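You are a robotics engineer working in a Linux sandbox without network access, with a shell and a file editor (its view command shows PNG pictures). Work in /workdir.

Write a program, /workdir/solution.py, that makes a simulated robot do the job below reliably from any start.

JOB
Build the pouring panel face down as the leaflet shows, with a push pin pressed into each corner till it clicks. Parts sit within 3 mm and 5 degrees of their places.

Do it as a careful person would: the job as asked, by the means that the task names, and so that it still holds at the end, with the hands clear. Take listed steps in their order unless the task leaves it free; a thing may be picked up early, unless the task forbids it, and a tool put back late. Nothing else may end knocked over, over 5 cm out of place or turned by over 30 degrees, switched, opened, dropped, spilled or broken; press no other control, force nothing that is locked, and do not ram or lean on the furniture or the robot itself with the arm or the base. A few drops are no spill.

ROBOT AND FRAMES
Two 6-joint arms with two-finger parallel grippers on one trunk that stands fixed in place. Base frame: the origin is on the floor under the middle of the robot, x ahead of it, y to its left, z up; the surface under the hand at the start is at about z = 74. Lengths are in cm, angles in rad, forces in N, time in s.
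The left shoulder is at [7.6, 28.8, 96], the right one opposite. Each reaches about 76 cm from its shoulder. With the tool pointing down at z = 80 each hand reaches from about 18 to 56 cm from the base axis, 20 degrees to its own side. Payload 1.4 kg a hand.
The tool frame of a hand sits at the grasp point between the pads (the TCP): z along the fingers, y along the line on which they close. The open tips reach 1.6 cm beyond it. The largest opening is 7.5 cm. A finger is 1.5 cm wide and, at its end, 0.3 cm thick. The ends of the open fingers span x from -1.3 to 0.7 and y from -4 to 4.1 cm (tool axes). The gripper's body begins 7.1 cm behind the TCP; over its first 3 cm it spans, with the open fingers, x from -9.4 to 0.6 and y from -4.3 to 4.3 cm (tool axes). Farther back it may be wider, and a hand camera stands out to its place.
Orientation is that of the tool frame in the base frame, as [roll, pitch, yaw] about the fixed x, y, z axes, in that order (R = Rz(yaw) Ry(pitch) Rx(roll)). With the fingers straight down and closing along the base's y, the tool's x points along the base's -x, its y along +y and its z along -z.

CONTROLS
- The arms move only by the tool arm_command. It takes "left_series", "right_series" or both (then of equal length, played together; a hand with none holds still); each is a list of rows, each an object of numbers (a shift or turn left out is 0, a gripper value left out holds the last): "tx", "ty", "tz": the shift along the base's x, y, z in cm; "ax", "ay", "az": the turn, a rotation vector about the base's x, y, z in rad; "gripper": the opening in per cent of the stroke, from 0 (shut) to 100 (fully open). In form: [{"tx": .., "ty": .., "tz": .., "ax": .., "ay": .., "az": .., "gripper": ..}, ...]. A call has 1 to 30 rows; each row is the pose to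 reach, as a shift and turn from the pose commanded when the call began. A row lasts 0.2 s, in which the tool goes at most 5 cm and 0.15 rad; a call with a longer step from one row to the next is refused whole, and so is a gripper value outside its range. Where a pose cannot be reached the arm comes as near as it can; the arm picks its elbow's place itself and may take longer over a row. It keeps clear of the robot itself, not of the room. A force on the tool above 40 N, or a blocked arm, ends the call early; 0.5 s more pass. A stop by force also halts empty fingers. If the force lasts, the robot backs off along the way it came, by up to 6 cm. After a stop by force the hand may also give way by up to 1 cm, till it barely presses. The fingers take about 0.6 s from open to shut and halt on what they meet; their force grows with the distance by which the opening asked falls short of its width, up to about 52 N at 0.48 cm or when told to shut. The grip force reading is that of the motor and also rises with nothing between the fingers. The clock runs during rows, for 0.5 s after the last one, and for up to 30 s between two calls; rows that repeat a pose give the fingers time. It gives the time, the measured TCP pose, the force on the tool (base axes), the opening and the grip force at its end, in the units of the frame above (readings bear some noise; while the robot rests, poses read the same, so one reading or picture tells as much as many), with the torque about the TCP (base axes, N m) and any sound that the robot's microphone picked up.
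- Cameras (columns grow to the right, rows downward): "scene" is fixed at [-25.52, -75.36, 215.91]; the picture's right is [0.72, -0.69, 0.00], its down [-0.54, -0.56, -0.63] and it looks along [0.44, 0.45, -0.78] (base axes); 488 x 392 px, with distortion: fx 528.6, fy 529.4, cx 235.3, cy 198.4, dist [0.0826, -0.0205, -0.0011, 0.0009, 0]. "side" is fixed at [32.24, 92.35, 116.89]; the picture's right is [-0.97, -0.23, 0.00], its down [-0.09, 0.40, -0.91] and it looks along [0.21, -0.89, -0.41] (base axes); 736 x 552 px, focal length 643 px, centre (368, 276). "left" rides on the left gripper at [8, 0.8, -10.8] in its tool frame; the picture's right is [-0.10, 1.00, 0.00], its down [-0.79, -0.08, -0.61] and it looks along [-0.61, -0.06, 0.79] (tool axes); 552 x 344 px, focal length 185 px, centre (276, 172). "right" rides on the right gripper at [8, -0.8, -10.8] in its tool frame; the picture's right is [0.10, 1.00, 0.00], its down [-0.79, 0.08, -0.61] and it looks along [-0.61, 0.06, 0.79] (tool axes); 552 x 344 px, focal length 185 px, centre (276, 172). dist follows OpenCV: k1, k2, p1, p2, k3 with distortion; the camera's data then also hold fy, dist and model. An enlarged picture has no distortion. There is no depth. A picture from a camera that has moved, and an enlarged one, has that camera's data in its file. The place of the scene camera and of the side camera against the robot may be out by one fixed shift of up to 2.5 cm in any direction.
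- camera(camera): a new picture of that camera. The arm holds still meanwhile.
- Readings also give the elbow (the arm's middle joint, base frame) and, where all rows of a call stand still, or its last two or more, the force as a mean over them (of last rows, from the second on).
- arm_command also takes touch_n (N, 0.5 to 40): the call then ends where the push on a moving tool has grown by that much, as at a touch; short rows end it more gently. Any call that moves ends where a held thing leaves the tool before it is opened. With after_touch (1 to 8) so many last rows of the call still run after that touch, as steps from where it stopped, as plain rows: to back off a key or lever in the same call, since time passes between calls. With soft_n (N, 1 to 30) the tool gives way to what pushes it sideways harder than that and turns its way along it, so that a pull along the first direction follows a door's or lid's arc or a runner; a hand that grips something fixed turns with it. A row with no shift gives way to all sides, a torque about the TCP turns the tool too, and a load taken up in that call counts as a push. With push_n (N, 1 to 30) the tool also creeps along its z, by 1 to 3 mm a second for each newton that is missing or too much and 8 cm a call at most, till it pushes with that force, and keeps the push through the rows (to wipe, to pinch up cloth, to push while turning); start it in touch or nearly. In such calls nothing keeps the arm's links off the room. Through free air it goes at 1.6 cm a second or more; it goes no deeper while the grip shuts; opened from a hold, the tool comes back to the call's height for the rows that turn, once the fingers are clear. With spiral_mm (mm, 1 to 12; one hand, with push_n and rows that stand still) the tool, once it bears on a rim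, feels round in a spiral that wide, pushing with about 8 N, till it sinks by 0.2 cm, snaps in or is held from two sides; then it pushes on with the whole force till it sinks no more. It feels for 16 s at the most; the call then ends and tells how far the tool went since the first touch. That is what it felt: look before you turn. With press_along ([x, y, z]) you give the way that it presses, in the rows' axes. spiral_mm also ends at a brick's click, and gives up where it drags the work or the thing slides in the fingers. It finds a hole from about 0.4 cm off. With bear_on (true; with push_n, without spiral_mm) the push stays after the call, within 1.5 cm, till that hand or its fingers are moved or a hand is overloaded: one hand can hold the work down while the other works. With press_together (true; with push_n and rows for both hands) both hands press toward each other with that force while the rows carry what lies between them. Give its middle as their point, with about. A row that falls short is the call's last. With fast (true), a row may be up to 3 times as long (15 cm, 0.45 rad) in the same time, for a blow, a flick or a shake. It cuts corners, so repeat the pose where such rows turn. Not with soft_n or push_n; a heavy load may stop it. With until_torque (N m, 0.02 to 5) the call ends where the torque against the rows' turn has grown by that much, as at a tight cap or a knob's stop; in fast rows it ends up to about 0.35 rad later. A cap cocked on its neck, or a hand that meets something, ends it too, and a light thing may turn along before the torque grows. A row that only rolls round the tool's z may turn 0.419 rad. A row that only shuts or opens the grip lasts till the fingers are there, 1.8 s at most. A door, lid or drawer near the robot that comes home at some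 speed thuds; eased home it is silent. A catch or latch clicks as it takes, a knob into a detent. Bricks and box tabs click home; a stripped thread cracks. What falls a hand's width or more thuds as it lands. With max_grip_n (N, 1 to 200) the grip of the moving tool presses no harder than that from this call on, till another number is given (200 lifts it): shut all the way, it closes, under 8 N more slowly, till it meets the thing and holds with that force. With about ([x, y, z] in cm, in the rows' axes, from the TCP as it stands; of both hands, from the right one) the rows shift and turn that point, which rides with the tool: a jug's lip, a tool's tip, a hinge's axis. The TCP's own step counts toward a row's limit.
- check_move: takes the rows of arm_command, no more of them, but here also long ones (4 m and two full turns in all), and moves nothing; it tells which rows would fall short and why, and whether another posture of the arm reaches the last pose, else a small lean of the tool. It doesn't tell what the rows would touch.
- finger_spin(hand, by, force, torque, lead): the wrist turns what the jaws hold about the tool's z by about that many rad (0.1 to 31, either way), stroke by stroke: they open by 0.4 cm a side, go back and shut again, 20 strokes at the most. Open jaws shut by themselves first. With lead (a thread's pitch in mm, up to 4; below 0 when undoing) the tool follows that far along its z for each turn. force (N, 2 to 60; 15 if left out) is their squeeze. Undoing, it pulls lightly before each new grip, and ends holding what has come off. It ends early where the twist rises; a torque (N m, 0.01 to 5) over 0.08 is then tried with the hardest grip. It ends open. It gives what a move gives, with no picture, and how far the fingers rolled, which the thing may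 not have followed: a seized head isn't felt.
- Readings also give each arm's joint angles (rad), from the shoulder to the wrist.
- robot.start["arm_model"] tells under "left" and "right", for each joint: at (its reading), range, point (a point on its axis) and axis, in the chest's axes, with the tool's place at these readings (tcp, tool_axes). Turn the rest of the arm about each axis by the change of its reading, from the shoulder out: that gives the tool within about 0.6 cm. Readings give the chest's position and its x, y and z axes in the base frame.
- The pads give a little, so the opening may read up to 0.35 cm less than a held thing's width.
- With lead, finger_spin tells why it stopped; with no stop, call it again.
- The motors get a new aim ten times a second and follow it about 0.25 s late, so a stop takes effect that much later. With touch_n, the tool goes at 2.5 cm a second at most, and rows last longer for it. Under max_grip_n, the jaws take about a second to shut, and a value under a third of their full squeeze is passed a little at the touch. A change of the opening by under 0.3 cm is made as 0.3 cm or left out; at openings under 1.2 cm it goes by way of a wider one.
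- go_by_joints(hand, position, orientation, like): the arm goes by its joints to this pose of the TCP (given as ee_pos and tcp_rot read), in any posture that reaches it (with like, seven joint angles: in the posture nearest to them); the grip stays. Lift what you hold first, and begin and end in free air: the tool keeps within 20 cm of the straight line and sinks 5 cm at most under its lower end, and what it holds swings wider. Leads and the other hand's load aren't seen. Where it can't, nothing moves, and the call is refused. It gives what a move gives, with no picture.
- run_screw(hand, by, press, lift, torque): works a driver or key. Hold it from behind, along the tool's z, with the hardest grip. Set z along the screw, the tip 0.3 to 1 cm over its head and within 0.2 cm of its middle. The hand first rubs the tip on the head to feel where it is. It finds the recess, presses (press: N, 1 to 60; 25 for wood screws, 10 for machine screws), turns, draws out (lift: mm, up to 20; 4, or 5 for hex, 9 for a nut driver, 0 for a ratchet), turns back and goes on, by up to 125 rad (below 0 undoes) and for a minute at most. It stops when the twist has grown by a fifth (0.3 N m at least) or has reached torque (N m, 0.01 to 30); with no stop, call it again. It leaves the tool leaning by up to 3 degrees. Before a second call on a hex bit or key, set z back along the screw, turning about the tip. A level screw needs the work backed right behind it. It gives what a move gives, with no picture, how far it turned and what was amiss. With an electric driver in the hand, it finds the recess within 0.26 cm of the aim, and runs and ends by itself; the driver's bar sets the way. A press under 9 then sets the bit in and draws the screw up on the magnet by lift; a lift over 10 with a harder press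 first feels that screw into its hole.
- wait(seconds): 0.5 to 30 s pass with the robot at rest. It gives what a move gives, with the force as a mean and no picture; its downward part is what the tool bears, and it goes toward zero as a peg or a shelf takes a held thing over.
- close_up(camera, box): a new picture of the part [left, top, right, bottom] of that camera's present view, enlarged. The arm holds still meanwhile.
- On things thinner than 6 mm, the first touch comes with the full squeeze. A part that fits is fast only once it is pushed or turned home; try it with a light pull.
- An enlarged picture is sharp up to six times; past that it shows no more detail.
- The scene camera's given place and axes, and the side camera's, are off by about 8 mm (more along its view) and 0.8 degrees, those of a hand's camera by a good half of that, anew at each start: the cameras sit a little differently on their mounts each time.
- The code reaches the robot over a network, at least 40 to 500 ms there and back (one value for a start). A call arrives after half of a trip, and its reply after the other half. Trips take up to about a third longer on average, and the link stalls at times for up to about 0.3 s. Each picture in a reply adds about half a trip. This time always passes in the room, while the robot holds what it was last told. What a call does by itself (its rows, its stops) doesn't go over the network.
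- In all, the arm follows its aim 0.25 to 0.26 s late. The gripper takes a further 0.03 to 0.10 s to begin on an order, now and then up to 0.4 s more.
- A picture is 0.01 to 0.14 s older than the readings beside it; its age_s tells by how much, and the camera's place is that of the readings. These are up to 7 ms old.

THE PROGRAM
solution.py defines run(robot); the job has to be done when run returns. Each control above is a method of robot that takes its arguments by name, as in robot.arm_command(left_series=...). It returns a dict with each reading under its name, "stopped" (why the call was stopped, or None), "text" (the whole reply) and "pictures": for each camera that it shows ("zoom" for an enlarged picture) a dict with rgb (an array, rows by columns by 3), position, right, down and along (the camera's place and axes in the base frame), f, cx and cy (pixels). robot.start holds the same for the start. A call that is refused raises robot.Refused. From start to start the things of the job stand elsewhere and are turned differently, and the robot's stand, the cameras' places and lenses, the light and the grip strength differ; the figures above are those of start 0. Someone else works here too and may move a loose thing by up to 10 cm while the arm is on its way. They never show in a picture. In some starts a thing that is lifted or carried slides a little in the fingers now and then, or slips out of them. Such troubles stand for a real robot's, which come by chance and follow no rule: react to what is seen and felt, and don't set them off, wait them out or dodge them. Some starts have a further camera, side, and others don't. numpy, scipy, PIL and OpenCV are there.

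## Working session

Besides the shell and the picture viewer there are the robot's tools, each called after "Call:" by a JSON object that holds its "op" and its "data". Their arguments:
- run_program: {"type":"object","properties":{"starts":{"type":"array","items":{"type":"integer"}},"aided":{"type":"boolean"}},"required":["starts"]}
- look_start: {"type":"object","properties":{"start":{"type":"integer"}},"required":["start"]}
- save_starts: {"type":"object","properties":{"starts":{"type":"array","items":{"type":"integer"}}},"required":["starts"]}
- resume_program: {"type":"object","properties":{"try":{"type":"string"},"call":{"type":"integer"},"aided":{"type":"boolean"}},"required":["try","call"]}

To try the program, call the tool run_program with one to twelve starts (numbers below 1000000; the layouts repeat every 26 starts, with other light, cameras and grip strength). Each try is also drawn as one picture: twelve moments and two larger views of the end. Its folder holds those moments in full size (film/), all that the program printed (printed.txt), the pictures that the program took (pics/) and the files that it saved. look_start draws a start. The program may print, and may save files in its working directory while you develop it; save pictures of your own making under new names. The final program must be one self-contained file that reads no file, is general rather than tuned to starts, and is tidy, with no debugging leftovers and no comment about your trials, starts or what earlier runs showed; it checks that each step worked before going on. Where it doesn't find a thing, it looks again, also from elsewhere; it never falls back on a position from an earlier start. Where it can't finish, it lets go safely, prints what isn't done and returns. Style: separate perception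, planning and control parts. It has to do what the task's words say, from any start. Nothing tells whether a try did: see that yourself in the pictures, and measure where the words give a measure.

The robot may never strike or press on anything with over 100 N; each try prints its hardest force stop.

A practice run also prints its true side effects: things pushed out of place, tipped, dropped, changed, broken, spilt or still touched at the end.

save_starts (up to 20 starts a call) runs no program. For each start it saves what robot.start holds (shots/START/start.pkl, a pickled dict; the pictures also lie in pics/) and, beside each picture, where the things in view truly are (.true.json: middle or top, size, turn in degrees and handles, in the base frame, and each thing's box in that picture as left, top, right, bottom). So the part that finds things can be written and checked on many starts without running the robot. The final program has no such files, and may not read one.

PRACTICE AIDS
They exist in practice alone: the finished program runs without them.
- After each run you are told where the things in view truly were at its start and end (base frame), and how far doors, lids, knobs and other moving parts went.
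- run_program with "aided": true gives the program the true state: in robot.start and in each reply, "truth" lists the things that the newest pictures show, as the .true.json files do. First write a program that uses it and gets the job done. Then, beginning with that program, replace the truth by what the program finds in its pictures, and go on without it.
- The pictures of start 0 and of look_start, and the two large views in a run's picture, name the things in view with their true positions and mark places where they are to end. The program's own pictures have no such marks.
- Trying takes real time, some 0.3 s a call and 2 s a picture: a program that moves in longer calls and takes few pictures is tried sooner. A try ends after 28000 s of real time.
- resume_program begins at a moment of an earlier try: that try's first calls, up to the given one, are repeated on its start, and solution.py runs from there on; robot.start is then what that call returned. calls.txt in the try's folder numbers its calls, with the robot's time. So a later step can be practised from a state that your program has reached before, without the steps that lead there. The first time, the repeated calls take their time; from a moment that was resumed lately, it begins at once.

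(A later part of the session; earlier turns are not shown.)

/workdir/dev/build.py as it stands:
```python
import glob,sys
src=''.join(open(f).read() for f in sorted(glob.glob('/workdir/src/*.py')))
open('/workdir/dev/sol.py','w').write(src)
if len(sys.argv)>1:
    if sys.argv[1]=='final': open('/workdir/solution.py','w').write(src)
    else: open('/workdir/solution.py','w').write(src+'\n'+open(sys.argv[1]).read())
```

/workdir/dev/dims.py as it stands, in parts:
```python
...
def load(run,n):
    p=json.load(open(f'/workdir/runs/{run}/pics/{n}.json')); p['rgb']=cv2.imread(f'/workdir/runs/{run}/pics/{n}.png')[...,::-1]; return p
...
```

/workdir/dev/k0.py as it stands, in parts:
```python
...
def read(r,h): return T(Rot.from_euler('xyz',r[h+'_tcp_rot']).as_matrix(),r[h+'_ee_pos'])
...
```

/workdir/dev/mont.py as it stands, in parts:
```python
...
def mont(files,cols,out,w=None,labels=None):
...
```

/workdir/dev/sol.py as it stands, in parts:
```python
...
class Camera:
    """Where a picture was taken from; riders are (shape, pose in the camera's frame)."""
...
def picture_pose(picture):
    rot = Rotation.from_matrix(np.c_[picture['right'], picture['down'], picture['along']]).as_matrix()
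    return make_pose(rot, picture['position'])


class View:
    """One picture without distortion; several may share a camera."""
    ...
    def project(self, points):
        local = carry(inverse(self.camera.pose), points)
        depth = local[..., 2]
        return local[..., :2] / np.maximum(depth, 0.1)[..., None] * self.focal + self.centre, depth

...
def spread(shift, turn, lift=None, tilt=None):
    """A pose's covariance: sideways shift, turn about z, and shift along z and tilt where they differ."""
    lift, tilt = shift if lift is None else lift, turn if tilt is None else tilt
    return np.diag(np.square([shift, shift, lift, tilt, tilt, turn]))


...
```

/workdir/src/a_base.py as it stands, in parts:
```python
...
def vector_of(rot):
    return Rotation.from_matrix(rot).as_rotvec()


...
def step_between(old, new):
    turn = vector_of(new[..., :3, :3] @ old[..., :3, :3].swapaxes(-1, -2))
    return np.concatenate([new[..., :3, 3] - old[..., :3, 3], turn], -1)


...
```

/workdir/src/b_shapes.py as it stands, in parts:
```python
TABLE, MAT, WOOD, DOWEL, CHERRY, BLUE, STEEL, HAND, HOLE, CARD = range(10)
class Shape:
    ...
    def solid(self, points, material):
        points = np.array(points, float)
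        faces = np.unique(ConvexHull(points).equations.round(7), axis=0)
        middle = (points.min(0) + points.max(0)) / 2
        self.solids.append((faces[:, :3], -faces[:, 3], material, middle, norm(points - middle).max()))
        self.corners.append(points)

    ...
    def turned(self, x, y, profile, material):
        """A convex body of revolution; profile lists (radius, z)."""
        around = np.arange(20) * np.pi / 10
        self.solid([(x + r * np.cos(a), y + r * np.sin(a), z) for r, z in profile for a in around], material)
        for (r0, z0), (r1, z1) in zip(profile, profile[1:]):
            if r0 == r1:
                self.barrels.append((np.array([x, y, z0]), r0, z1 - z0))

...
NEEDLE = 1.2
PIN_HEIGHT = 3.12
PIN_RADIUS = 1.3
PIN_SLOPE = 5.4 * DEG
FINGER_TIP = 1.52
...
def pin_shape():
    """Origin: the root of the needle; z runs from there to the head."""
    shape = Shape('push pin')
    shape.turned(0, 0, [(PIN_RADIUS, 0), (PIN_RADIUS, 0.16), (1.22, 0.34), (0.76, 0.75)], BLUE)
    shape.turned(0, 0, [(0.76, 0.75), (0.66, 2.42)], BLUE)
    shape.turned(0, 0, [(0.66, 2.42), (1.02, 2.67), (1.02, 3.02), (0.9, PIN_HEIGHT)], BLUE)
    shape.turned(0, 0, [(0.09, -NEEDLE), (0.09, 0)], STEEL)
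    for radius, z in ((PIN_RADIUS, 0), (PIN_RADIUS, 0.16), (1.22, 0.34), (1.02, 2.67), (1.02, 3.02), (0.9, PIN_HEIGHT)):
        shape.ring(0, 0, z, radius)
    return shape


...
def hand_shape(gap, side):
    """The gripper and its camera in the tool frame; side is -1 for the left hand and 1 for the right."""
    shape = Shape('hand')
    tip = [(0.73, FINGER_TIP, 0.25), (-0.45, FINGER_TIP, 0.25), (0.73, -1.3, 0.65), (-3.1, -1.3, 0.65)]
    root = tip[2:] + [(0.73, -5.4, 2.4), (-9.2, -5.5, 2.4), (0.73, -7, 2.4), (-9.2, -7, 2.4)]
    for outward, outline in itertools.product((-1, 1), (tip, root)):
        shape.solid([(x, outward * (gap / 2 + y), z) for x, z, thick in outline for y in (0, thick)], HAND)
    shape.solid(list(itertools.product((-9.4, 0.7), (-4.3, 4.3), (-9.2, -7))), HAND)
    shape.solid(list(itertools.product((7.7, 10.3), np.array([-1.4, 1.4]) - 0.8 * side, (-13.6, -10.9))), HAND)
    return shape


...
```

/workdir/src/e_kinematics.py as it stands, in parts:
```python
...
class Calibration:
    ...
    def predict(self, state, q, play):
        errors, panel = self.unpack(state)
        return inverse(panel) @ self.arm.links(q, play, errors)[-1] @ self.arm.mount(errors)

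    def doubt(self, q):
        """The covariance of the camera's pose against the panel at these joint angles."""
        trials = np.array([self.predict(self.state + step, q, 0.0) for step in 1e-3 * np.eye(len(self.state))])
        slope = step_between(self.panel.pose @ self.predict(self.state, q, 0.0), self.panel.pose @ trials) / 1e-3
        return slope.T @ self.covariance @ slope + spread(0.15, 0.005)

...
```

```bash
cd /workdir; d=$(ls -d runs/014*); cut -c1-250 $d/printed.txt | head -34|tail -31; ls $d
```

```text
3 82.89 ['stopped', 'text', 'clock', 'chest position', 'chest axes', 'pictures'] "llow a turn about the tool's z of: [1.396, -2.793]\nchest position: [-0.01, 0.0, 95.99]\nchest axes: [[1.0, 0.0, 0.0], [0.0, 1.0, 0.0], [0.0, 0.0, 1.0]]"
6 82.8 ['stopped', 'text', 'clock', 'chest position', 'chest axes', 'pictures'] "turn about the tool's z of: [1.396, -2.793]\nchest position: [-0.02, 0.0, 95.99]\nchest axes: [[1.0, 0.0, 0.0001], [0.0, 1.0, 0.0], [-0.0001, 0.0, 1.0]]"
9 82.49 ['stopped', 'text', 'clock', 'chest position', 'chest axes', 'pictures'] "turn about the tool's z of: [1.396, -2.793]\nchest position: [-0.02, 0.0, 95.99]\nchest axes: [[1.0, 0.0, 0.0001], [0.0, 1.0, 0.0], [-0.0001, 0.0, 1.0]]"
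12 82.36 ['stopped', 'text', 'clock', 'chest position', 'chest axes', 'pictures'] "turn about the tool's z of: [1.396, -2.793]\nchest position: [-0.02, 0.0, 95.99]\nchest axes: [[1.0, 0.0, 0.0001], [0.0, 1.0, 0.0], [-0.0001, 0.0, 1.0]]"
15 82.26 ['stopped', 'text', 'clock', 'chest position', 'chest axes', 'pictures'] "turn about the tool's z of: [1.396, -2.793]\nchest position: [-0.02, 0.0, 95.99]\nchest axes: [[1.0, 0.0, 0.0002], [0.0, 1.0, 0.0], [-0.0002, 0.0, 1.0]]"
18 82.13 ['stopped', 'text', 'clock', 'chest position', 'chest axes', 'pictures'] "out the tool's z of: [1.396, -2.793]\nchest position: [-0.03, 0.0, 95.99]\nchest axes: [[1.0, 0.0, 0.0002], [0.0, 1.0, -0.0001], [-0.0002, 0.0001, 1.0]]"
clock: 104.7
left_ee_pos: [21.95, 52.14, 100.0]
left_tcp_rot: [3.14, 0.005, -2.248]
left_force: [0.6, -1.1, 0.0]
left_mean force: [-0.34, -0.36, -0.01]
left_ft_torque: [0.03, -0.01, -0.01]
left_finger_gap: 7.49
left_finger_force: 0.0
left_joint angles: [-0.939, 0.168, 0.0, 1.564, 1.405, 1.573, -0.045]
left_elbow: [9.81, 35.2, 121.99]
right_ee_pos: [38.27, -9.11, 82.16]
right_tcp_rot: [-3.124, 0.056, 3.105]
right_force: [-0.2, -0.1, 16.3]
right_mean force: [1.12, 0.15, 17.34]
right_ft_torque: [0.05, 0.07, 0.01]
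right_finger_gap: 0.95
right_finger_force: 0.4
right_joint angles: [0.532, 0.661, 0.0, 1.574, 0.867, 1.614, 0.569]
right_elbow: [21.72, -20.69, 116.8]
right joints allow a turn about the tool's z of: [1.396, -2.793]
chest position: [-0.03, 0.0, 95.99]
chest axes: [[1.0, 0.0, 0.0002], [0.0, 1.0, -0.0001], [-0.0002, 0.0001, 1.0]]
21 81.72 ['stopped', 'text', 'clock', 'chest position', 'chest axes', 'heard', 'pictures'] 's z of: [1.396, -2.793]\nchest position: [-0.03, 0.01, 95.99]\nchest axes: [[1.0, 0.0, 0.0002], [0.0, 1.0, -0.0001], [-0.0002, 0.0001, 1.0]]\nheard: snap'
25 81.63 ['stopped', 'text', 'clock', 'chest position', 'chest axes', 'pictures'] "ut the tool's z of: [1.396, -2.793]\nchest position: [-0.03, 0.01, 95.99]\nchest axes: [[1.0, 0.0, 0.0003], [0.0, 1.0, -0.0001], [-0.0003, 0.0001, 1.0]]"
30 81.39 ['stopped', 'text', 'clock', 'chest position', 'chest axes', 'pictures'] "ut the tool's z of: [1.396, -2.793]\nchest position: [-0.04, 0.01, 95.99]\nchest axes: [[1.0, 0.0, 0.0003], [0.0, 1.0, -0.0001], [-0.0003, 0.0001, 1.0]]"
calls.txt
film
film.png
m.png
pics
printed.txt
solution.py
```

```bash
cd /workdir; export OMP_NUM_THREADS=1 OPENBLAS_NUM_THREADS=1; python3 - <<'E'
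s=open('src/b_shapes.py').read()
s=s.replace("PIN_HEIGHT = 3.12\nPIN_RADIUS = 1.3\n","PIN_HEIGHT = 3.09\nPIN_RADIUS = 1.29\nPIN_HEAD = np.array([0, 0, 2.82])\n")
s=s.replace("(1.22, 0.34), (0.76, 0.75)], BLUE)\n    shape.turned(0, 0, [(0.76, 0.75), (0.66, 2.42)], BLUE)\n    shape.turned(0, 0, [(0.66, 2.42), (1.02, 2.67), (1.02, 3.02), (0.9, PIN_HEIGHT)], BLUE)",
"(1.21, 0.34), (0.75, 0.75)], BLUE)\n    shape.turned(0, 0, [(0.75, 0.75), (0.65, 2.4)], BLUE)\n    shape.turned(0, 0, [(0.65, 2.4), (1.01, 2.65), (1.01, 2.99), (0.89, PIN_HEIGHT)], BLUE)")
s=s.replace("(1.22, 0.34), (1.02, 2.67), (1.02, 3.02), (0.9, PIN_HEIGHT)):","(1.01, 2.65), (1.01, 2.99), (0.89, PIN_HEIGHT)):")
s=s.replace('''    shape.solid(list(itertools.product((7.7''','''    shape.solid(list(itertools.product((-7.3, -1.5), (-2.9, 2.9), (-14.3, -9.2))), HAND)
    shape.solid(list(itertools.product((7.7''')
open('src/b_shapes.py','w').write(s)
s=open('src/e_kinematics.py').read()
s=s.replace("slope = step_between(self.panel.pose @ self.predict(self.state, q, 0.0), self.panel.pose @ trials) / 1e-3\n        return slope.T @ self.covariance @ slope + spread(0.15, 0.005)",
"slope = step_between(self.panel.pose @ self.predict(self.state, q, 0.0), self.panel.pose @ trials) / 1e-3\n        return np.einsum('a...i,ab,b...j->...ij', slope, self.covariance, slope, optimize=True)")
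open('src/e_kinematics.py','w').write(s)
s=open('src/a_base.py').read()
s=s.replace("    return Rotation.from_matrix(rot).as_rotvec()","    return Rotation.from_matrix(rot.reshape(-1, 3, 3)).as_rotvec().reshape(rot.shape[:-1])")
open('src/a_base.py','w').write(s)
E
cat > tmp/t.py <<'E'
import sys; sys.path.insert(0,'/workdir/dev')
from dims import *
import pickle
for s in (0,3,4,5,8,16,21):
    D=pickle.load(open(f'shots/{s}/start.pkl','rb')); p=D['pictures']['side']; v=View(p,Camera(picture_pose(p))); im=p['rgb'][...,::-1].copy()
    for x,z in ((13,88),(20,74)):
        u=v.project(np.array([[x,y,z] for y in range(-50,51,10)],float))[0]
        for a in u: cv2.circle(im,tuple(a.astype(int)),3,(0,255,0) if z>80 else (255,0,0),-1)
    IM=globals().setdefault('IM',[]); IM.append(im)
D=pickle.load(open(f'shots/8/start.pkl','rb')); p=D['pictures']['scene']; v=View(p,Camera(picture_pose(p))); im=p['rgb'][...,::-1].copy()
for x,z in ((13,88),(20,74)):
    u=v.project(np.array([[x,y,z] for y in range(-50,51,10)],float))[0]
    for a in u: cv2.circle(im,tuple(a.astype(int)),2,(0,255,0) if z>80 else (255,0,0),-1)
mont([IM[0],IM[1],IM[3],im],2,'tmp/a.png',600)
E
python3 dev/build.py; python3 tmp/t.py
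```

```text
(no output)
```

View /workdir/tmp/a.png

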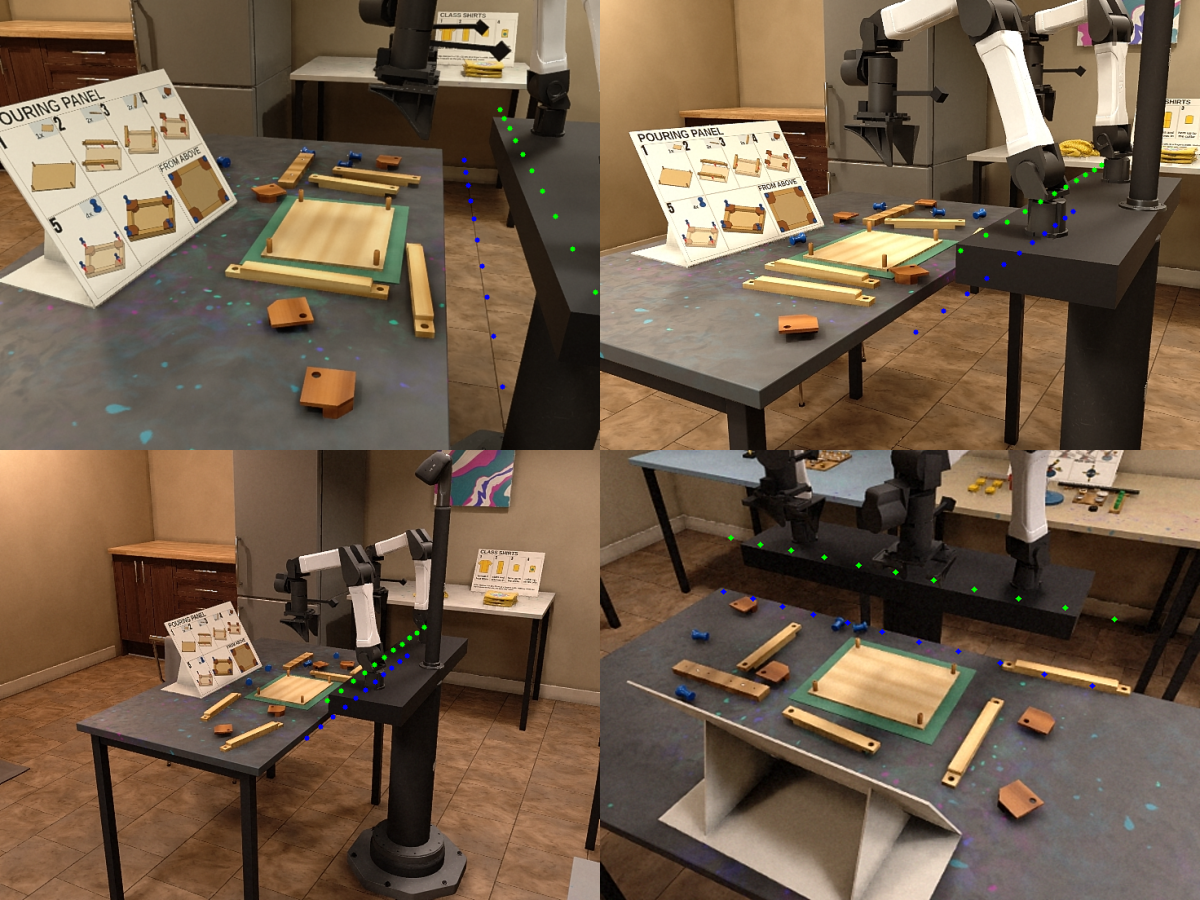

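```bash
cd /workdir; ls; ls src dev; wc -l src/*.py dev/*.py; cat src/a_base.py src/b_shapes.py
```

```text
dev
lay.py
pics
runs
shots
solution.py
src
start0
tmp
dev:
__pycache__
build.py
calfull.py
dims.py
errmodel.py
exp_cal.py
exp_dims.py
exp_pin.py
exp_pin2.py
exp_port.py
exp_press.py
exp_servo.py
fitcal.py
k0.py
mont.py
sol.py
viz.py
xp.py

src:
a_base.py
b_shapes.py
c_fit.py
e_kinematics.py
f_plan.py
g_control.py
   116 src/a_base.py
   276 src/b_shapes.py
   254 src/c_fit.py
   142 src/e_kinematics.py
    21 src/f_plan.py
   103 src/g_control.py
     6 dev/build.py
    18 dev/calfull.py
    68 dev/dims.py
    30 dev/errmodel.py
    46 dev/exp_cal.py
    20 dev/exp_dims.py
    42 dev/exp_pin.py
    21 dev/exp_pin2.py
    11 dev/exp_port.py
    23 dev/exp_press.py
    37 dev/exp_servo.py
    17 dev/fitcal.py
    65 dev/k0.py
    13 dev/mont.py
   912 dev/sol.py
    13 dev/viz.py
    40 dev/xp.py
  2294 total
"""Builds the pouring panel: long bars, short bars, corner blocks, push pins.

Geometry     poses and the shapes of the parts
Perception   finds parts and fits their edges in the pictures
Kinematics   the arms, and what their readings leave out
Planning     grasps, free places and clear paths
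Control      moves, grips and presses
Job          the steps of the leaflet, each checked before the next

Lengths are in cm, angles in rad, forces in N; poses are 4 x 4 matrices, or stacks of them.
"""
import functools
import itertools

import cv2
import numpy as np
from scipy.optimize import least_squares
from scipy.spatial import ConvexHull
from scipy.spatial.transform import Rotation

# ================================================================= geometry

UP = np.array([0.0, 0.0, 1.0])
DEG = np.pi / 180


def rot_about(axis, angle):
    a, b = (axis + 1) % 3, (axis + 2) % 3
    rot = np.zeros(np.shape(angle) + (3, 3))
    rot[..., axis, axis] = 1
    rot[..., a, a] = rot[..., b, b] = np.cos(angle)
    rot[..., b, a] = np.sin(angle)
    rot[..., a, b] = -rot[..., b, a]
    return rot


rot_x, rot_y, rot_z = (functools.partial(rot_about, axis) for axis in range(3))


def rot_of(vector):
    return cv2.Rodrigues(np.array(vector, float))[0]


def vector_of(rot):
    return Rotation.from_matrix(rot.reshape(-1, 3, 3)).as_rotvec().reshape(rot.shape[:-1])


def make_pose(rot=np.eye(3), at=(0, 0, 0)):
    pose = np.zeros(np.broadcast_shapes(rot.shape[:-2], np.shape(at)[:-1]) + (4, 4))
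    pose[..., :3, :3], pose[..., :3, 3], pose[..., 3, 3] = rot, at, 1
    return pose


def flat_pose(x, y, z, yaw=0.0):
    return make_pose(rot_z(yaw), np.stack(np.broadcast_arrays(x, y, z), -1))


def inverse(pose):
    rot = pose[..., :3, :3].swapaxes(-1, -2)
    return make_pose(rot, -(rot @ pose[..., :3, 3:])[..., 0])


def carry(pose, points):
    at = pose[..., None, :3, 3] if pose.ndim > 2 and np.ndim(points) > 1 else pose[..., :3, 3]
    return np.asarray(points, float) @ pose[..., :3, :3].swapaxes(-1, -2) + at


def shifted(pose, by):
    return make_pose(pose[..., :3, :3], pose[..., :3, 3] + by)


def raised(pose, by):
    return shifted(pose, np.multiply.outer(by, UP))


def nudged(pose, step):
    """The pose shifted by step[:3] and turned about its own origin by step[3:]."""
    return make_pose(rot_of(step[3:]) @ pose[..., :3, :3], pose[..., :3, 3] + step[:3])


def step_between(old, new):
    turn = vector_of(new[..., :3, :3] @ old[..., :3, :3].swapaxes(-1, -2))
    return np.concatenate([new[..., :3, 3] - old[..., :3, 3], turn], -1)


def yaw_of(pose):
    return np.arctan2(pose[..., 1, 0], pose[..., 0, 0])


def wrap(angle):
    return (angle + np.pi) % (2 * np.pi) - np.pi


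def norm(vectors):
    return np.linalg.norm(vectors, axis=-1)


def unit(vectors):
    vectors = np.asarray(vectors, float)
    return vectors / np.maximum(norm(vectors), 1e-12)[..., None]


def angle_between(a, b):
    return np.arccos(np.clip((unit(a) * unit(b)).sum(-1), -1, 1))


def turn_onto(a, b):
    """The smallest rotation that takes direction a to direction b."""
    return rot_of(unit(np.cross(a, b)) * angle_between(a, b))


def grid(*axes):
    """Every combination of the axes' values, as one flat array for each axis."""
    return [axis.ravel() for axis in np.meshgrid(*axes, indexing='ij')]



TABLE, MAT, WOOD, DOWEL, CHERRY, BLUE, STEEL, HAND, HOLE, CARD = range(10)


class Shape:
    """Convex solids, with the edges of them that a camera can see."""

    def __init__(self, name):
        self.name = name
        self.solids = []     # (face normals, face offsets, material, middle, radius)
        self.corners = []    # the solids' vertices
        self.lines = []      # (from, to)
        self.rings = []      # (middle, radius, is a hole); their axis is z
        self.barrels = []    # (foot, radius, height); their axis is z

    def solid(self, points, material):
        points = np.array(points, float)
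        faces = np.unique(ConvexHull(points).equations.round(7), axis=0)
        middle = (points.min(0) + points.max(0)) / 2
        self.solids.append((faces[:, :3], -faces[:, 3], material, middle, norm(points - middle).max()))
        self.corners.append(points)

    def prism(self, outline, low, high, material):
        self.solid([(x, y, z) for x, y in outline for z in (low, high)], material)
        for a, b in zip(outline, outline[1:] + outline[:1]):
            for line in (((*a, low), (*b, low)), ((*a, high), (*b, high)), ((*a, low), (*a, high))):
                self.lines.append(np.array(line, float))

    def box(self, x0, x1, y0, y1, low, high, material):
        self.prism([(x0, y0), (x1, y0), (x1, y1), (x0, y1)], low, high, material)

    def turned(self, x, y, profile, material):
        """A convex body of revolution; profile lists (radius, z)."""
        around = np.arange(20) * np.pi / 10
        self.solid([(x + r * np.cos(a), y + r * np.sin(a), z) for r, z in profile for a in around], material)
        for (r0, z0), (r1, z1) in zip(profile, profile[1:]):
            if r0 == r1:
                self.barrels.append((np.array([x, y, z0]), r0, z1 - z0))

    def ring(self, x, y, z, radius, hole=False):
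        self.rings.append((np.array([x, y, z], float), radius, hole))

    def edge_points(self, eye, spacing):
        """Points on the edges as seen from eye, their tangents, and which lie on a hole's rim."""
        lines = list(self.lines)
        for foot, radius, height in self.barrels:
            away = eye - foot
            if np.hypot(*away[:2]) > 1.5 * radius:
                spread = np.arccos(radius / np.hypot(*away[:2]))
                for a in np.arctan2(away[1], away[0]) + np.array([spread, -spread]):
                    start = foot + radius * np.array([np.cos(a), np.sin(a), 0])
                    lines.append((start, start + height * UP))
        points, tangents, holes = [], [], []
        for a, b in lines:
            n = int(np.clip(round(norm(b - a) / spacing), 1, 150))
            points.append(a + np.outer((np.arange(n) + 0.5) / n, b - a))
            tangents.append(np.tile(unit(b - a), (n, 1)))
            holes.append(np.zeros(n, bool))
        for middle, radius, hole in self.rings:
            n = int(np.clip(2 * np.pi * radius / spacing, 10, 48))
            a = np.arange(n) * 2 * np.pi / n
            points.append(middle + radius * np.c_[np.cos(a), np.sin(a), 0 * a])
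            tangents.append(np.c_[-np.sin(a), np.cos(a), 0 * a])
            holes.append(np.full(n, hole))
        return np.vstack(points), np.vstack(tangents), np.concatenate(holes)

    def cast(self, eye, rays, shrink=0.0):
        """Where rays from eye first meet the shape (in ray lengths), the material and the normal there."""
        first = np.full(len(rays), np.inf)
        material = np.zeros(len(rays), int)
        normal = np.zeros((len(rays), 3))
        heading = unit(rays)
        for normals, offsets, stuff, middle, radius in self.solids:
            to_middle = middle - eye
            near = np.flatnonzero(to_middle @ to_middle - (heading @ to_middle) ** 2 < (radius + abs(shrink)) ** 2)
            if not len(near):
                continue
            slope = rays[near] @ normals.T + 1e-12
            reach = (offsets - shrink - normals @ eye) / slope
            entries = np.where(slope < 0, reach, -np.inf)
            entry = entries.max(1)
            hit = (entry < np.where(slope > 0, reach, np.inf).min(1)) & (entry > 0) & (entry < first[near])
            first[near[hit]] = entry[hit]
            material[near[hit]] = stuff
            normal[near[hit]] = normals[entries[hit].argmax(1)]
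        return first, material, normal

    def distance(self, points):
        """How far points lie outside the shape; near its corners a little less than that."""
        return np.min([(points @ normals.T - offsets).max(1) for normals, offsets, *_ in self.solids], axis=0)

    def bounds(self):
        corners = np.vstack(self.corners)
        return corners.min(0), corners.max(0)

    def skin(self):
        """Points all over the surface, closer together on small solids."""
        found = []
        for corners, (*_, radius) in zip(self.corners, self.solids):
            spacing = 0.45 if radius < 3 else 0.9
            points = [corners]
            for triangle in corners[ConvexHull(corners).simplices]:
                count = int(norm(triangle - np.roll(triangle, 1, 0)).max() / spacing * 2) + 2
                u, v = grid(*[np.linspace(0, 1, count)] * 2)
                points.append(np.c_[u, v, 1 - u - v][u + v < 1.001] @ triangle)
            points = np.vstack(points)
            points = points[np.unique(np.round(points / spacing), axis=0, return_index=True)[1]]
            found += [points, corners[:12]]
        return np.vstack(found)


TABLE_Z = 74.0
MAT_THICK = 0.3
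PANEL_HALF = np.array([10.15, 12.7])
PANEL_THICK = 0.6
PANEL_Z = TABLE_Z + MAT_THICK + PANEL_THICK
BAR_HALF_WIDTH = 1.2
BAR_HEIGHT = 2.0
DOWELS = (PANEL_HALF - BAR_HALF_WIDTH) * [(1, 1), (-1, 1), (-1, -1), (1, -1)]
DOWEL_RADIUS = 0.49
DOWEL_HEIGHT = 2.5
HOLE_RADIUS = 0.54
BLOCK_HALF = 2.8
BLOCK_PLATE = 0.5
BLOCK_HEIGHT = 1.9
BLOCK_HOLE = np.array([-1.6, -1.6, BLOCK_HEIGHT])
NEEDLE = 1.2
PIN_HEIGHT = 3.09
PIN_RADIUS = 1.29
PIN_HEAD = np.array([0, 0, 2.82])
PIN_SLOPE = 5.4 * DEG
FINGER_TIP = 1.52
FULL_GAP = 7.5


def panel_shape():
    """Origin: the middle of the upper face; y runs along the long sides."""
    shape = Shape('panel')
    shape.box(-PANEL_HALF[0], PANEL_HALF[0], -PANEL_HALF[1], PANEL_HALF[1], -PANEL_THICK, 0, WOOD)
    for x, y in DOWELS:
        shape.turned(x, y, [(DOWEL_RADIUS, 0), (DOWEL_RADIUS, DOWEL_HEIGHT - 0.2), (0.36, DOWEL_HEIGHT)], DOWEL)
        shape.ring(x, y, 0, DOWEL_RADIUS)
        shape.ring(x, y, DOWEL_HEIGHT, 0.26, hole=True)
    return shape


def mat_shape():
    shape = Shape('mat')
    shape.box(-13, 13, -15.5, 15.5, 0, MAT_THICK, MAT)
    return shape


def bar_shape(name, half, lap_below):
    """Origin: the middle of the underside; x runs along the bar."""
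    shape = Shape(name)
    w, shoulder = BAR_HALF_WIDTH, half - 2 * BAR_HALF_WIDTH
    low, high = (0, BAR_HEIGHT / 2) if lap_below else (BAR_HEIGHT / 2, BAR_HEIGHT)
    shape.box(-half, half, -w, w, low, high, WOOD)
    shape.box(-shoulder, shoulder, -w, w, BAR_HEIGHT - high, BAR_HEIGHT - low, WOOD)
    for x in (w - half, half - w):
        shape.ring(x, 0, high, HOLE_RADIUS, hole=True)
        shape.ring(x, 0, low, HOLE_RADIUS, hole=True)
    return shape


def block_shape():
    """Origin: under the middle of the plate, level with the foot's sole; the hole lies toward -x, -y."""
    shape = Shape('corner block')
    h, cut, inner = BLOCK_HALF, 1.2, -0.35
    shape.prism([(-h, -h), (h, -h), (h, cut), (cut, h), (-h, h)], BLOCK_HEIGHT - BLOCK_PLATE, BLOCK_HEIGHT, CHERRY)
    shape.prism([(inner, inner), (h, inner), (h, cut), (cut, h), (inner, h)], 0, BLOCK_HEIGHT - BLOCK_PLATE, CHERRY)
    shape.ring(*BLOCK_HOLE, HOLE_RADIUS, hole=True)
    shape.ring(*BLOCK_HOLE[:2], BLOCK_HEIGHT - BLOCK_PLATE, HOLE_RADIUS, hole=True)
    return shape


def pin_shape():
    """Origin: the root of the needle; z runs from there to the head."""
    shape = Shape('push pin')
    shape.turned(0, 0, [(PIN_RADIUS, 0), (PIN_RADIUS, 0.16), (1.21, 0.34), (0.75, 0.75)], BLUE)
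    shape.turned(0, 0, [(0.75, 0.75), (0.65, 2.4)], BLUE)
    shape.turned(0, 0, [(0.65, 2.4), (1.01, 2.65), (1.01, 2.99), (0.89, PIN_HEIGHT)], BLUE)
    shape.turned(0, 0, [(0.09, -NEEDLE), (0.09, 0)], STEEL)
    for radius, z in ((PIN_RADIUS, 0), (PIN_RADIUS, 0.16), (1.01, 2.65), (1.01, 2.99), (0.89, PIN_HEIGHT)):
        shape.ring(0, 0, z, radius)
    return shape


def rack_shape():
    shape = Shape('rack')
    shape.box(-11, 11, -1.8, 1.8, 0, 1.6, WOOD)
    return shape


def leaflet_shape():
    """Origin: the middle of the front foot; the board leans back along x."""
    shape = Shape('leaflet')
    shape.solid([(x, y, z) for x, z in ((0, 0), (15.2, 26.4), (18.5, 0)) for y in (-21, 21)], CARD)
    board = np.array([(0, -21, 0), (0, 21, 0), (15.2, 21, 26.4), (15.2, -21, 26.4)])
    shape.lines += zip(board, np.roll(board, 1, 0))
    return shape


@functools.lru_cache(maxsize=None)
def hand_shape(gap, side):
    """The gripper and its camera in the tool frame; side is -1 for the left hand and 1 for the right."""
    shape = Shape('hand')
    tip = [(0.73, FINGER_TIP, 0.25), (-0.45, FINGER_TIP, 0.25), (0.73, -1.3, 0.65), (-3.1, -1.3, 0.65)]
    root = tip[2:] + [(0.73, -5.4, 2.4), (-9.2, -5.5, 2.4), (0.73, -7, 2.4), (-9.2, -7, 2.4)]
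    for outward, outline in itertools.product((-1, 1), (tip, root)):
        shape.solid([(x, outward * (gap / 2 + y), z) for x, z, thick in outline for y in (0, thick)], HAND)
    shape.solid(list(itertools.product((-9.4, 0.7), (-4.3, 4.3), (-9.2, -7))), HAND)
    shape.solid(list(itertools.product((-7.3, -1.5), (-2.9, 2.9), (-14.3, -9.2))), HAND)
    shape.solid(list(itertools.product((7.7, 10.3), np.array([-1.4, 1.4]) - 0.8 * side, (-13.6, -10.9))), HAND)
    return shape


PANEL = panel_shape()
MAT_SHAPE = mat_shape()
LONG_BAR = bar_shape('long bar', PANEL_HALF[1], True)
SHORT_BAR = bar_shape('short bar', PANEL_HALF[0], False)
BLOCK = block_shape()
PIN = pin_shape()
RACK = rack_shape()
LEAFLET = leaflet_shape()


def lying_pin(x, y, level, yaw):
    """A pin on its side with its middle over x, y and its head toward yaw."""
    middle = flat_pose(x, y, level + PIN_RADIUS - 1.5 * PIN_SLOPE, yaw)
    return middle @ make_pose(rot_y(np.pi / 2 + PIN_SLOPE)) @ make_pose(at=(0, 0, -1.5))


class Body:
    """A shape at a pose."""

    def __init__(self, shape, pose):
        self.shape = shape
        self.base = None    # the body that this one rides on
        self.pose = pose

    @property
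    def pose(self):
        return self.local if self.base is None else self.base.pose @ self.local

    @pose.setter
    def pose(self, pose):
        self.local = pose if self.base is None else inverse(self.base.pose) @ pose

    def ride_on(self, base):
        pose = self.pose
        self.base = base
        self.pose = pose

    @property
    def middle(self):
        return carry(self.pose, np.mean(self.shape.bounds, 0))

    def cast(self, eye, rays, shrink=0.0):
        pose = self.pose
        rot = pose[:3, :3]
        first, material, normal = self.shape.cast((eye - pose[:3, 3]) @ rot, rays @ rot, shrink)
        return first, material, normal @ rot.T

    def clearance(self, points, within):
        """How near the points come to the body, or within if none comes that near."""
        pose = self.pose
        local = (points - pose[:3, 3]) @ pose[:3, :3]
        low, high = self.shape.bounds
        local = local[((local > low - within) & (local < high + within)).all(1)]
        return min(within, self.shape.distance(local).min()) if len(local) else within

    def corners(self):
        return carry(self.pose, np.vstack(self.shape.corners))
```

```bash
cd /workdir; cat src/c_fit.py
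```

```text
# =============================================================== perception

def soft(value, low, high):
    return np.clip((value - low) / (high - low), 0, 1)


def colour_kinds(rgb):
    """How well each colour suits each material, from 0 to 1."""
    r, g, b = rgb[..., 0], rgb[..., 1], rgb[..., 2]
    total = r + g + b + 20
    green = soft((g - r) / total, 0.015, 0.06) * soft((g - b) / total, -0.02, 0.01)
    blue = soft((b - r) / total, 0.08, 0.18) * soft((b - g) / total, 0.02, 0.08)
    warm = soft((r - b) / total, 0.05, 0.13) * (1 - green)
    glare = soft(np.minimum(r, g), 200, 240)
    grey = (1 - np.maximum(np.maximum(green, blue), warm)) * (1 - glare)
    wood = np.maximum(warm, glare)
    dark = 1 - soft(total, 70, 140)
    kinds = np.ones(rgb.shape[:-1] + (10,), np.float32)
    kinds[..., TABLE] = 0.25 + 0.75 * np.maximum(grey, dark)
    kinds[..., MAT] = 0.05 + 0.95 * np.maximum(green, 0.6 * dark)
    kinds[..., WOOD] = kinds[..., DOWEL] = kinds[..., CHERRY] = 0.03 + 0.97 * wood
    kinds[..., BLUE] = 0.03 + 0.97 * np.maximum(blue, 0.3 * glare)
    return kinds


class Camera:
    """Where a picture was taken from; riders are (shape, pose in the camera's frame)."""

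    def __init__(self, pose, riders=()):
        self.pose = pose
        self.riders = list(riders)

    def bodies(self):
        return [Body(shape, self.pose @ pose) for shape, pose in self.riders]


def picture_pose(picture):
    rot = Rotation.from_matrix(np.c_[picture['right'], picture['down'], picture['along']]).as_matrix()
    return make_pose(rot, picture['position'])


class View:
    """One picture without distortion; several may share a camera."""

    def __init__(self, picture, camera, gain=1.0):
        self.camera = camera
        self.focal = picture['f']
        self.centre = np.array([picture['cx'], picture['cy']]) - 0.5
        self.image = cv2.GaussianBlur(np.float32(picture['rgb']), (0, 0), 0.7)
        self.gain = np.float32(gain)
        self.size = np.array(self.image.shape[1::-1])

    def project(self, points):
        local = carry(inverse(self.camera.pose), points)
        depth = local[..., 2]
        return local[..., :2] / np.maximum(depth, 0.1)[..., None] * self.focal + self.centre, depth

    def rays(self, pixels):
        flat = (np.asarray(pixels, float) - self.centre) / self.focal
        return np.concatenate([flat, np.ones(flat.shape[:-1] + (1,))], -1) @ self.camera.pose[:3, :3].T

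    def on_level(self, pixels, height):
        rays, eye = self.rays(pixels), self.camera.pose[:3, 3]
        return eye + rays * ((height - eye[2]) / np.minimum(rays[..., 2], -1e-3))[..., None]

    def inside(self, pixels, margin=0):
        return np.all((pixels >= margin) & (pixels <= self.size - 1 - margin), axis=-1)

    def colours(self, pixels):
        """The colours at pixels, an array of rows by columns by 2, with the camera's cast taken out."""
        rgb = cv2.remap(self.image, np.float32(pixels), None, cv2.INTER_LINEAR, borderMode=cv2.BORDER_REPLICATE)
        return rgb * self.gain


def cast_all(bodies, eye, rays, shrink=0.0):
    first = np.full(len(rays), np.inf)
    material = np.full(len(rays), TABLE)
    normal = np.tile(UP, (len(rays), 1))
    for body in bodies:
        reach, stuff, face = body.cast(eye, rays, shrink)
        nearer = reach < first
        first[nearer], material[nearer], normal[nearer] = reach[nearer], stuff[nearer], face[nearer]
    return first, material, normal


class Matches:
    """The visible edge points of some bodies in one view, with the picture's edges near each."""

    CHOICES = 4

    def __init__(self, view, fitted, scene, reach, step=5.0):
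        self.view = view
        eye = view.camera.pose[:3, 3]
        points, tangents, holes, owner = [], [], [], []
        for index, body in enumerate(fitted):
            local_eye = carry(inverse(body.pose), eye)
            p, t, h = body.shape.edge_points(local_eye, step * max(norm(local_eye), 8) / view.focal)
            points.append(carry(body.pose, p))
            tangents.append(t @ body.pose[:3, :3].T)
            holes.append(h)
            owner.append(np.full(len(p), index))
        points, tangents, holes, owner = map(np.concatenate, (points, tangents, holes, owner))
        pixels, depth = view.project(points)
        along = view.project(points + 0.01 * tangents)[0] - pixels
        keep = np.flatnonzero((depth > 2) & view.inside(pixels, 4) & (norm(along) > 0.002 * view.focal / depth))
        scene = list(scene) + view.camera.bodies()
        keep = keep[cast_all(scene, eye, points[keep] - eye, shrink=0.02)[0] > 0.998]
        along = unit(along[keep])
        across = np.c_[-along[:, 1], along[:, 0]]
        offset = np.maximum(1.2, 0.04 * view.focal / depth[keep])[:, None] * across
        (far0, side0, face0), (far1, side1, face1) = (
            cast_all(scene, eye, view.rays(pixels[keep] + sign * offset)) for sign in (-1, 1))
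        seam = (side0 == side1) & ((face0 * face1).sum(1) > 0.95) & ~holes[keep]
        apart = np.abs(np.minimum(far0, 500) - np.minimum(far1, 500)) > 0.6
        good = (side0 != HAND) & (side1 != HAND) & (apart | ~seam)
        self.sides = np.c_[side0, side1][good]
        keep = keep[good]
        self.points, self.pixels, self.owner, self.holes = points[keep], pixels[keep], owner[keep], holes[keep]
        self.sides[self.holes] = HOLE
        self.across = across[good]
        self.trust = np.where(seam[good], 0.3, 1.0)
        local = carry(inverse(view.camera.pose), self.points)
        slope = np.c_[self.across, -(self.across * local[:, :2]).sum(1) / local[:, 2]]
        self.gradient = view.focal / local[:, 2:] * slope @ view.camera.pose[:3, :3].T
        self.offsets = self.weights = np.zeros((0, self.CHOICES))
        if len(keep):
            self.search(int(np.ceil(reach)) + 3, along[good])

    def search(self, reach, along):
        steps = np.arange(-reach, reach + 1)
        line = self.pixels[:, None] + steps[:, None] * self.across[:, None]
        strips = [self.view.colours(line + k * along[:, None]) for k in (-1.5, 0, 1.5)]
        rgb = sum(strips) / 3
        level = np.sqrt(rgb + 8)
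        change = np.zeros(level.shape[:2])
        change[:, 1:-1] = norm(level[:, 2:] - level[:, :-2]) / 2
        skew = norm(np.sqrt(strips[2] + 8) - np.sqrt(strips[0] + 8)) / 3
        kinds = colour_kinds(rgb)
        rows = np.arange(len(rgb))
        suits = np.zeros_like(change)
        suits[:, 2:-2] = kinds[rows, :-4, self.sides[:, 0]] * kinds[rows, 4:, self.sides[:, 1]]
        before, after = np.roll(change, 1, 1), np.roll(change, -1, 1)
        peak = (change > before) & (change >= after) & self.view.inside(line, 1)
        weight = peak * suits * change ** 2 / (change ** 2 + 0.25 ** 2) * soft(change - skew, 0, 0.6 * change + 1e-6)
        weight *= soft(change, 0.05, 0.12)
        fine = steps + 0.5 * (before - after) / np.minimum(before - 2 * change + after, -1e-6)
        best = np.argsort(-weight, axis=1)[:, :self.CHOICES]
        self.offsets = np.clip(np.take_along_axis(fine, best, 1), -reach, reach)
        self.weights = np.take_along_axis(weight, best, 1)

    def pull(self, pose, mask=True):
        """How the edge points move across their edges, in pixels, with a step of pose."""
        rows = np.c_[self.gradient, np.cross(self.points - pose[:3, 3], self.gradient)]
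        return rows * np.broadcast_to(mask, len(rows))[:, None]


def spread(shift, turn, lift=None, tilt=None):
    """A pose's covariance: sideways shift, turn about z, and shift along z and tilt where they differ."""
    lift, tilt = shift if lift is None else lift, turn if tilt is None else tilt
    return np.diag(np.square([shift, shift, lift, tilt, tilt, turn]))


def lying(shift, turn):
    return spread(shift, turn, 0.003, 0.0003)


class Fit:
    """Moves cameras and bodies till the bodies' edges lie on those in the pictures.

    free maps each camera or body that may move to the covariance of its present pose.
    """

    PIXEL_NOISE = 1.0
    CLUTTER = 0.12

    def __init__(self, views, fitted, scene, free, reach, guesses=0):
        self.views, self.fitted, self.scene = views, list(fitted), scene
        self.things = list(free)
        first = [thing.pose for thing in self.things]
        self.prior = np.zeros((6 * len(free),) * 2)
        for k, thing in enumerate(self.things):
            self.prior[6 * k:6 * k + 6, 6 * k:6 * k + 6] = np.linalg.inv(free[thing])
        self.moved = np.zeros(len(self.prior))
        while True:
            last = reach <= 3
            self.measure(reach, 5.0 if reach < 8 else 8.0)
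            step = self.solve(reach, guesses)
            for k, thing in enumerate(self.things):
                thing.pose = nudged(thing.pose, step[6 * k:6 * k + 6])
                self.moved[6 * k:6 * k + 6] = step_between(first[k], thing.pose)
            if last:
                break
            reach, guesses = max(3, reach / 2.5), 0
        miss = self.offsets - (self.rows @ step)[:, None]
        self.agree = (soft(self.weights, 0.05, 0.4) * np.exp(-0.5 * (miss / 0.9) ** 2)).max(1, initial=0)
        self.covariance = np.linalg.inv(self.information)

    def measure(self, reach, step):
        self.matches = [Matches(view, self.fitted, self.scene, reach, step) for view in self.views]
        blocks = []
        for match in self.matches:
            row = []
            for thing in self.things:
                if isinstance(thing, Camera):
                    row.append(-match.pull(thing.pose, thing is match.view.camera))
                else:
                    moves = np.array([body is thing or (body.base is thing and body not in self.things)
                                      for body in self.fitted])
                    row.append(match.pull(thing.pose, moves[match.owner]))
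            blocks.append(np.hstack(row))
        self.rows = np.vstack(blocks)
        for name in ('offsets', 'weights', 'trust', 'owner', 'holes'):
            setattr(self, name, np.concatenate([getattr(match, name) for match in self.matches]))

    def likeness(self, step, blur):
        miss = self.offsets - (self.rows @ step)[:, None]
        return self.weights * np.exp(-0.5 * (miss / blur) ** 2)

    def merit(self, step, blur):
        total = self.moved + step
        return self.trust @ np.log(self.CLUTTER + self.likeness(step, blur).sum(1)) - total @ self.prior @ total

    def descend(self, step, blur):
        while True:
            blur = max(blur, 0.6)
            for _ in range(2):
                like = self.likeness(step, blur)
                like *= (self.trust / (self.CLUTTER + like.sum(1)))[:, None] / max(blur, self.PIXEL_NOISE) ** 2
                self.information = self.prior + self.rows.T @ (self.rows * like.sum(1)[:, None])
                step = np.linalg.solve(self.information,
                                       self.rows.T @ (like * self.offsets).sum(1) - self.prior @ self.moved)
            if blur <= 0.6:
                return step
            blur /= 1.35

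    def solve(self, reach, guesses):
        still = np.zeros(len(self.prior))
        found = [self.descend(still, blur) for blur in (reach / 2, reach / 6)]
        if guesses:
            draws = np.random.default_rng(0).multivariate_normal(still, np.linalg.inv(self.prior), guesses)
            draws = sorted(draws, key=lambda step: -self.merit(step, reach / 6))
            found += [self.descend(step, reach / 6) for step in draws[:6]]
        return self.descend(max(found, key=lambda step: self.merit(step, 0.9)), 0.6)

    def support(self, body=None):
        """The share of a body's visible edge that the pictures show, and how many points that is."""
        mine = self.trust * (True if body is None else self.owner == self.fitted.index(body))
        return float(mine @ self.agree / max(mine.sum(), 1)), float(mine @ self.agree)

    def doubt(self, thing):
        k = 6 * self.things.index(thing)
        return self.covariance[k:k + 6, k:k + 6]
```

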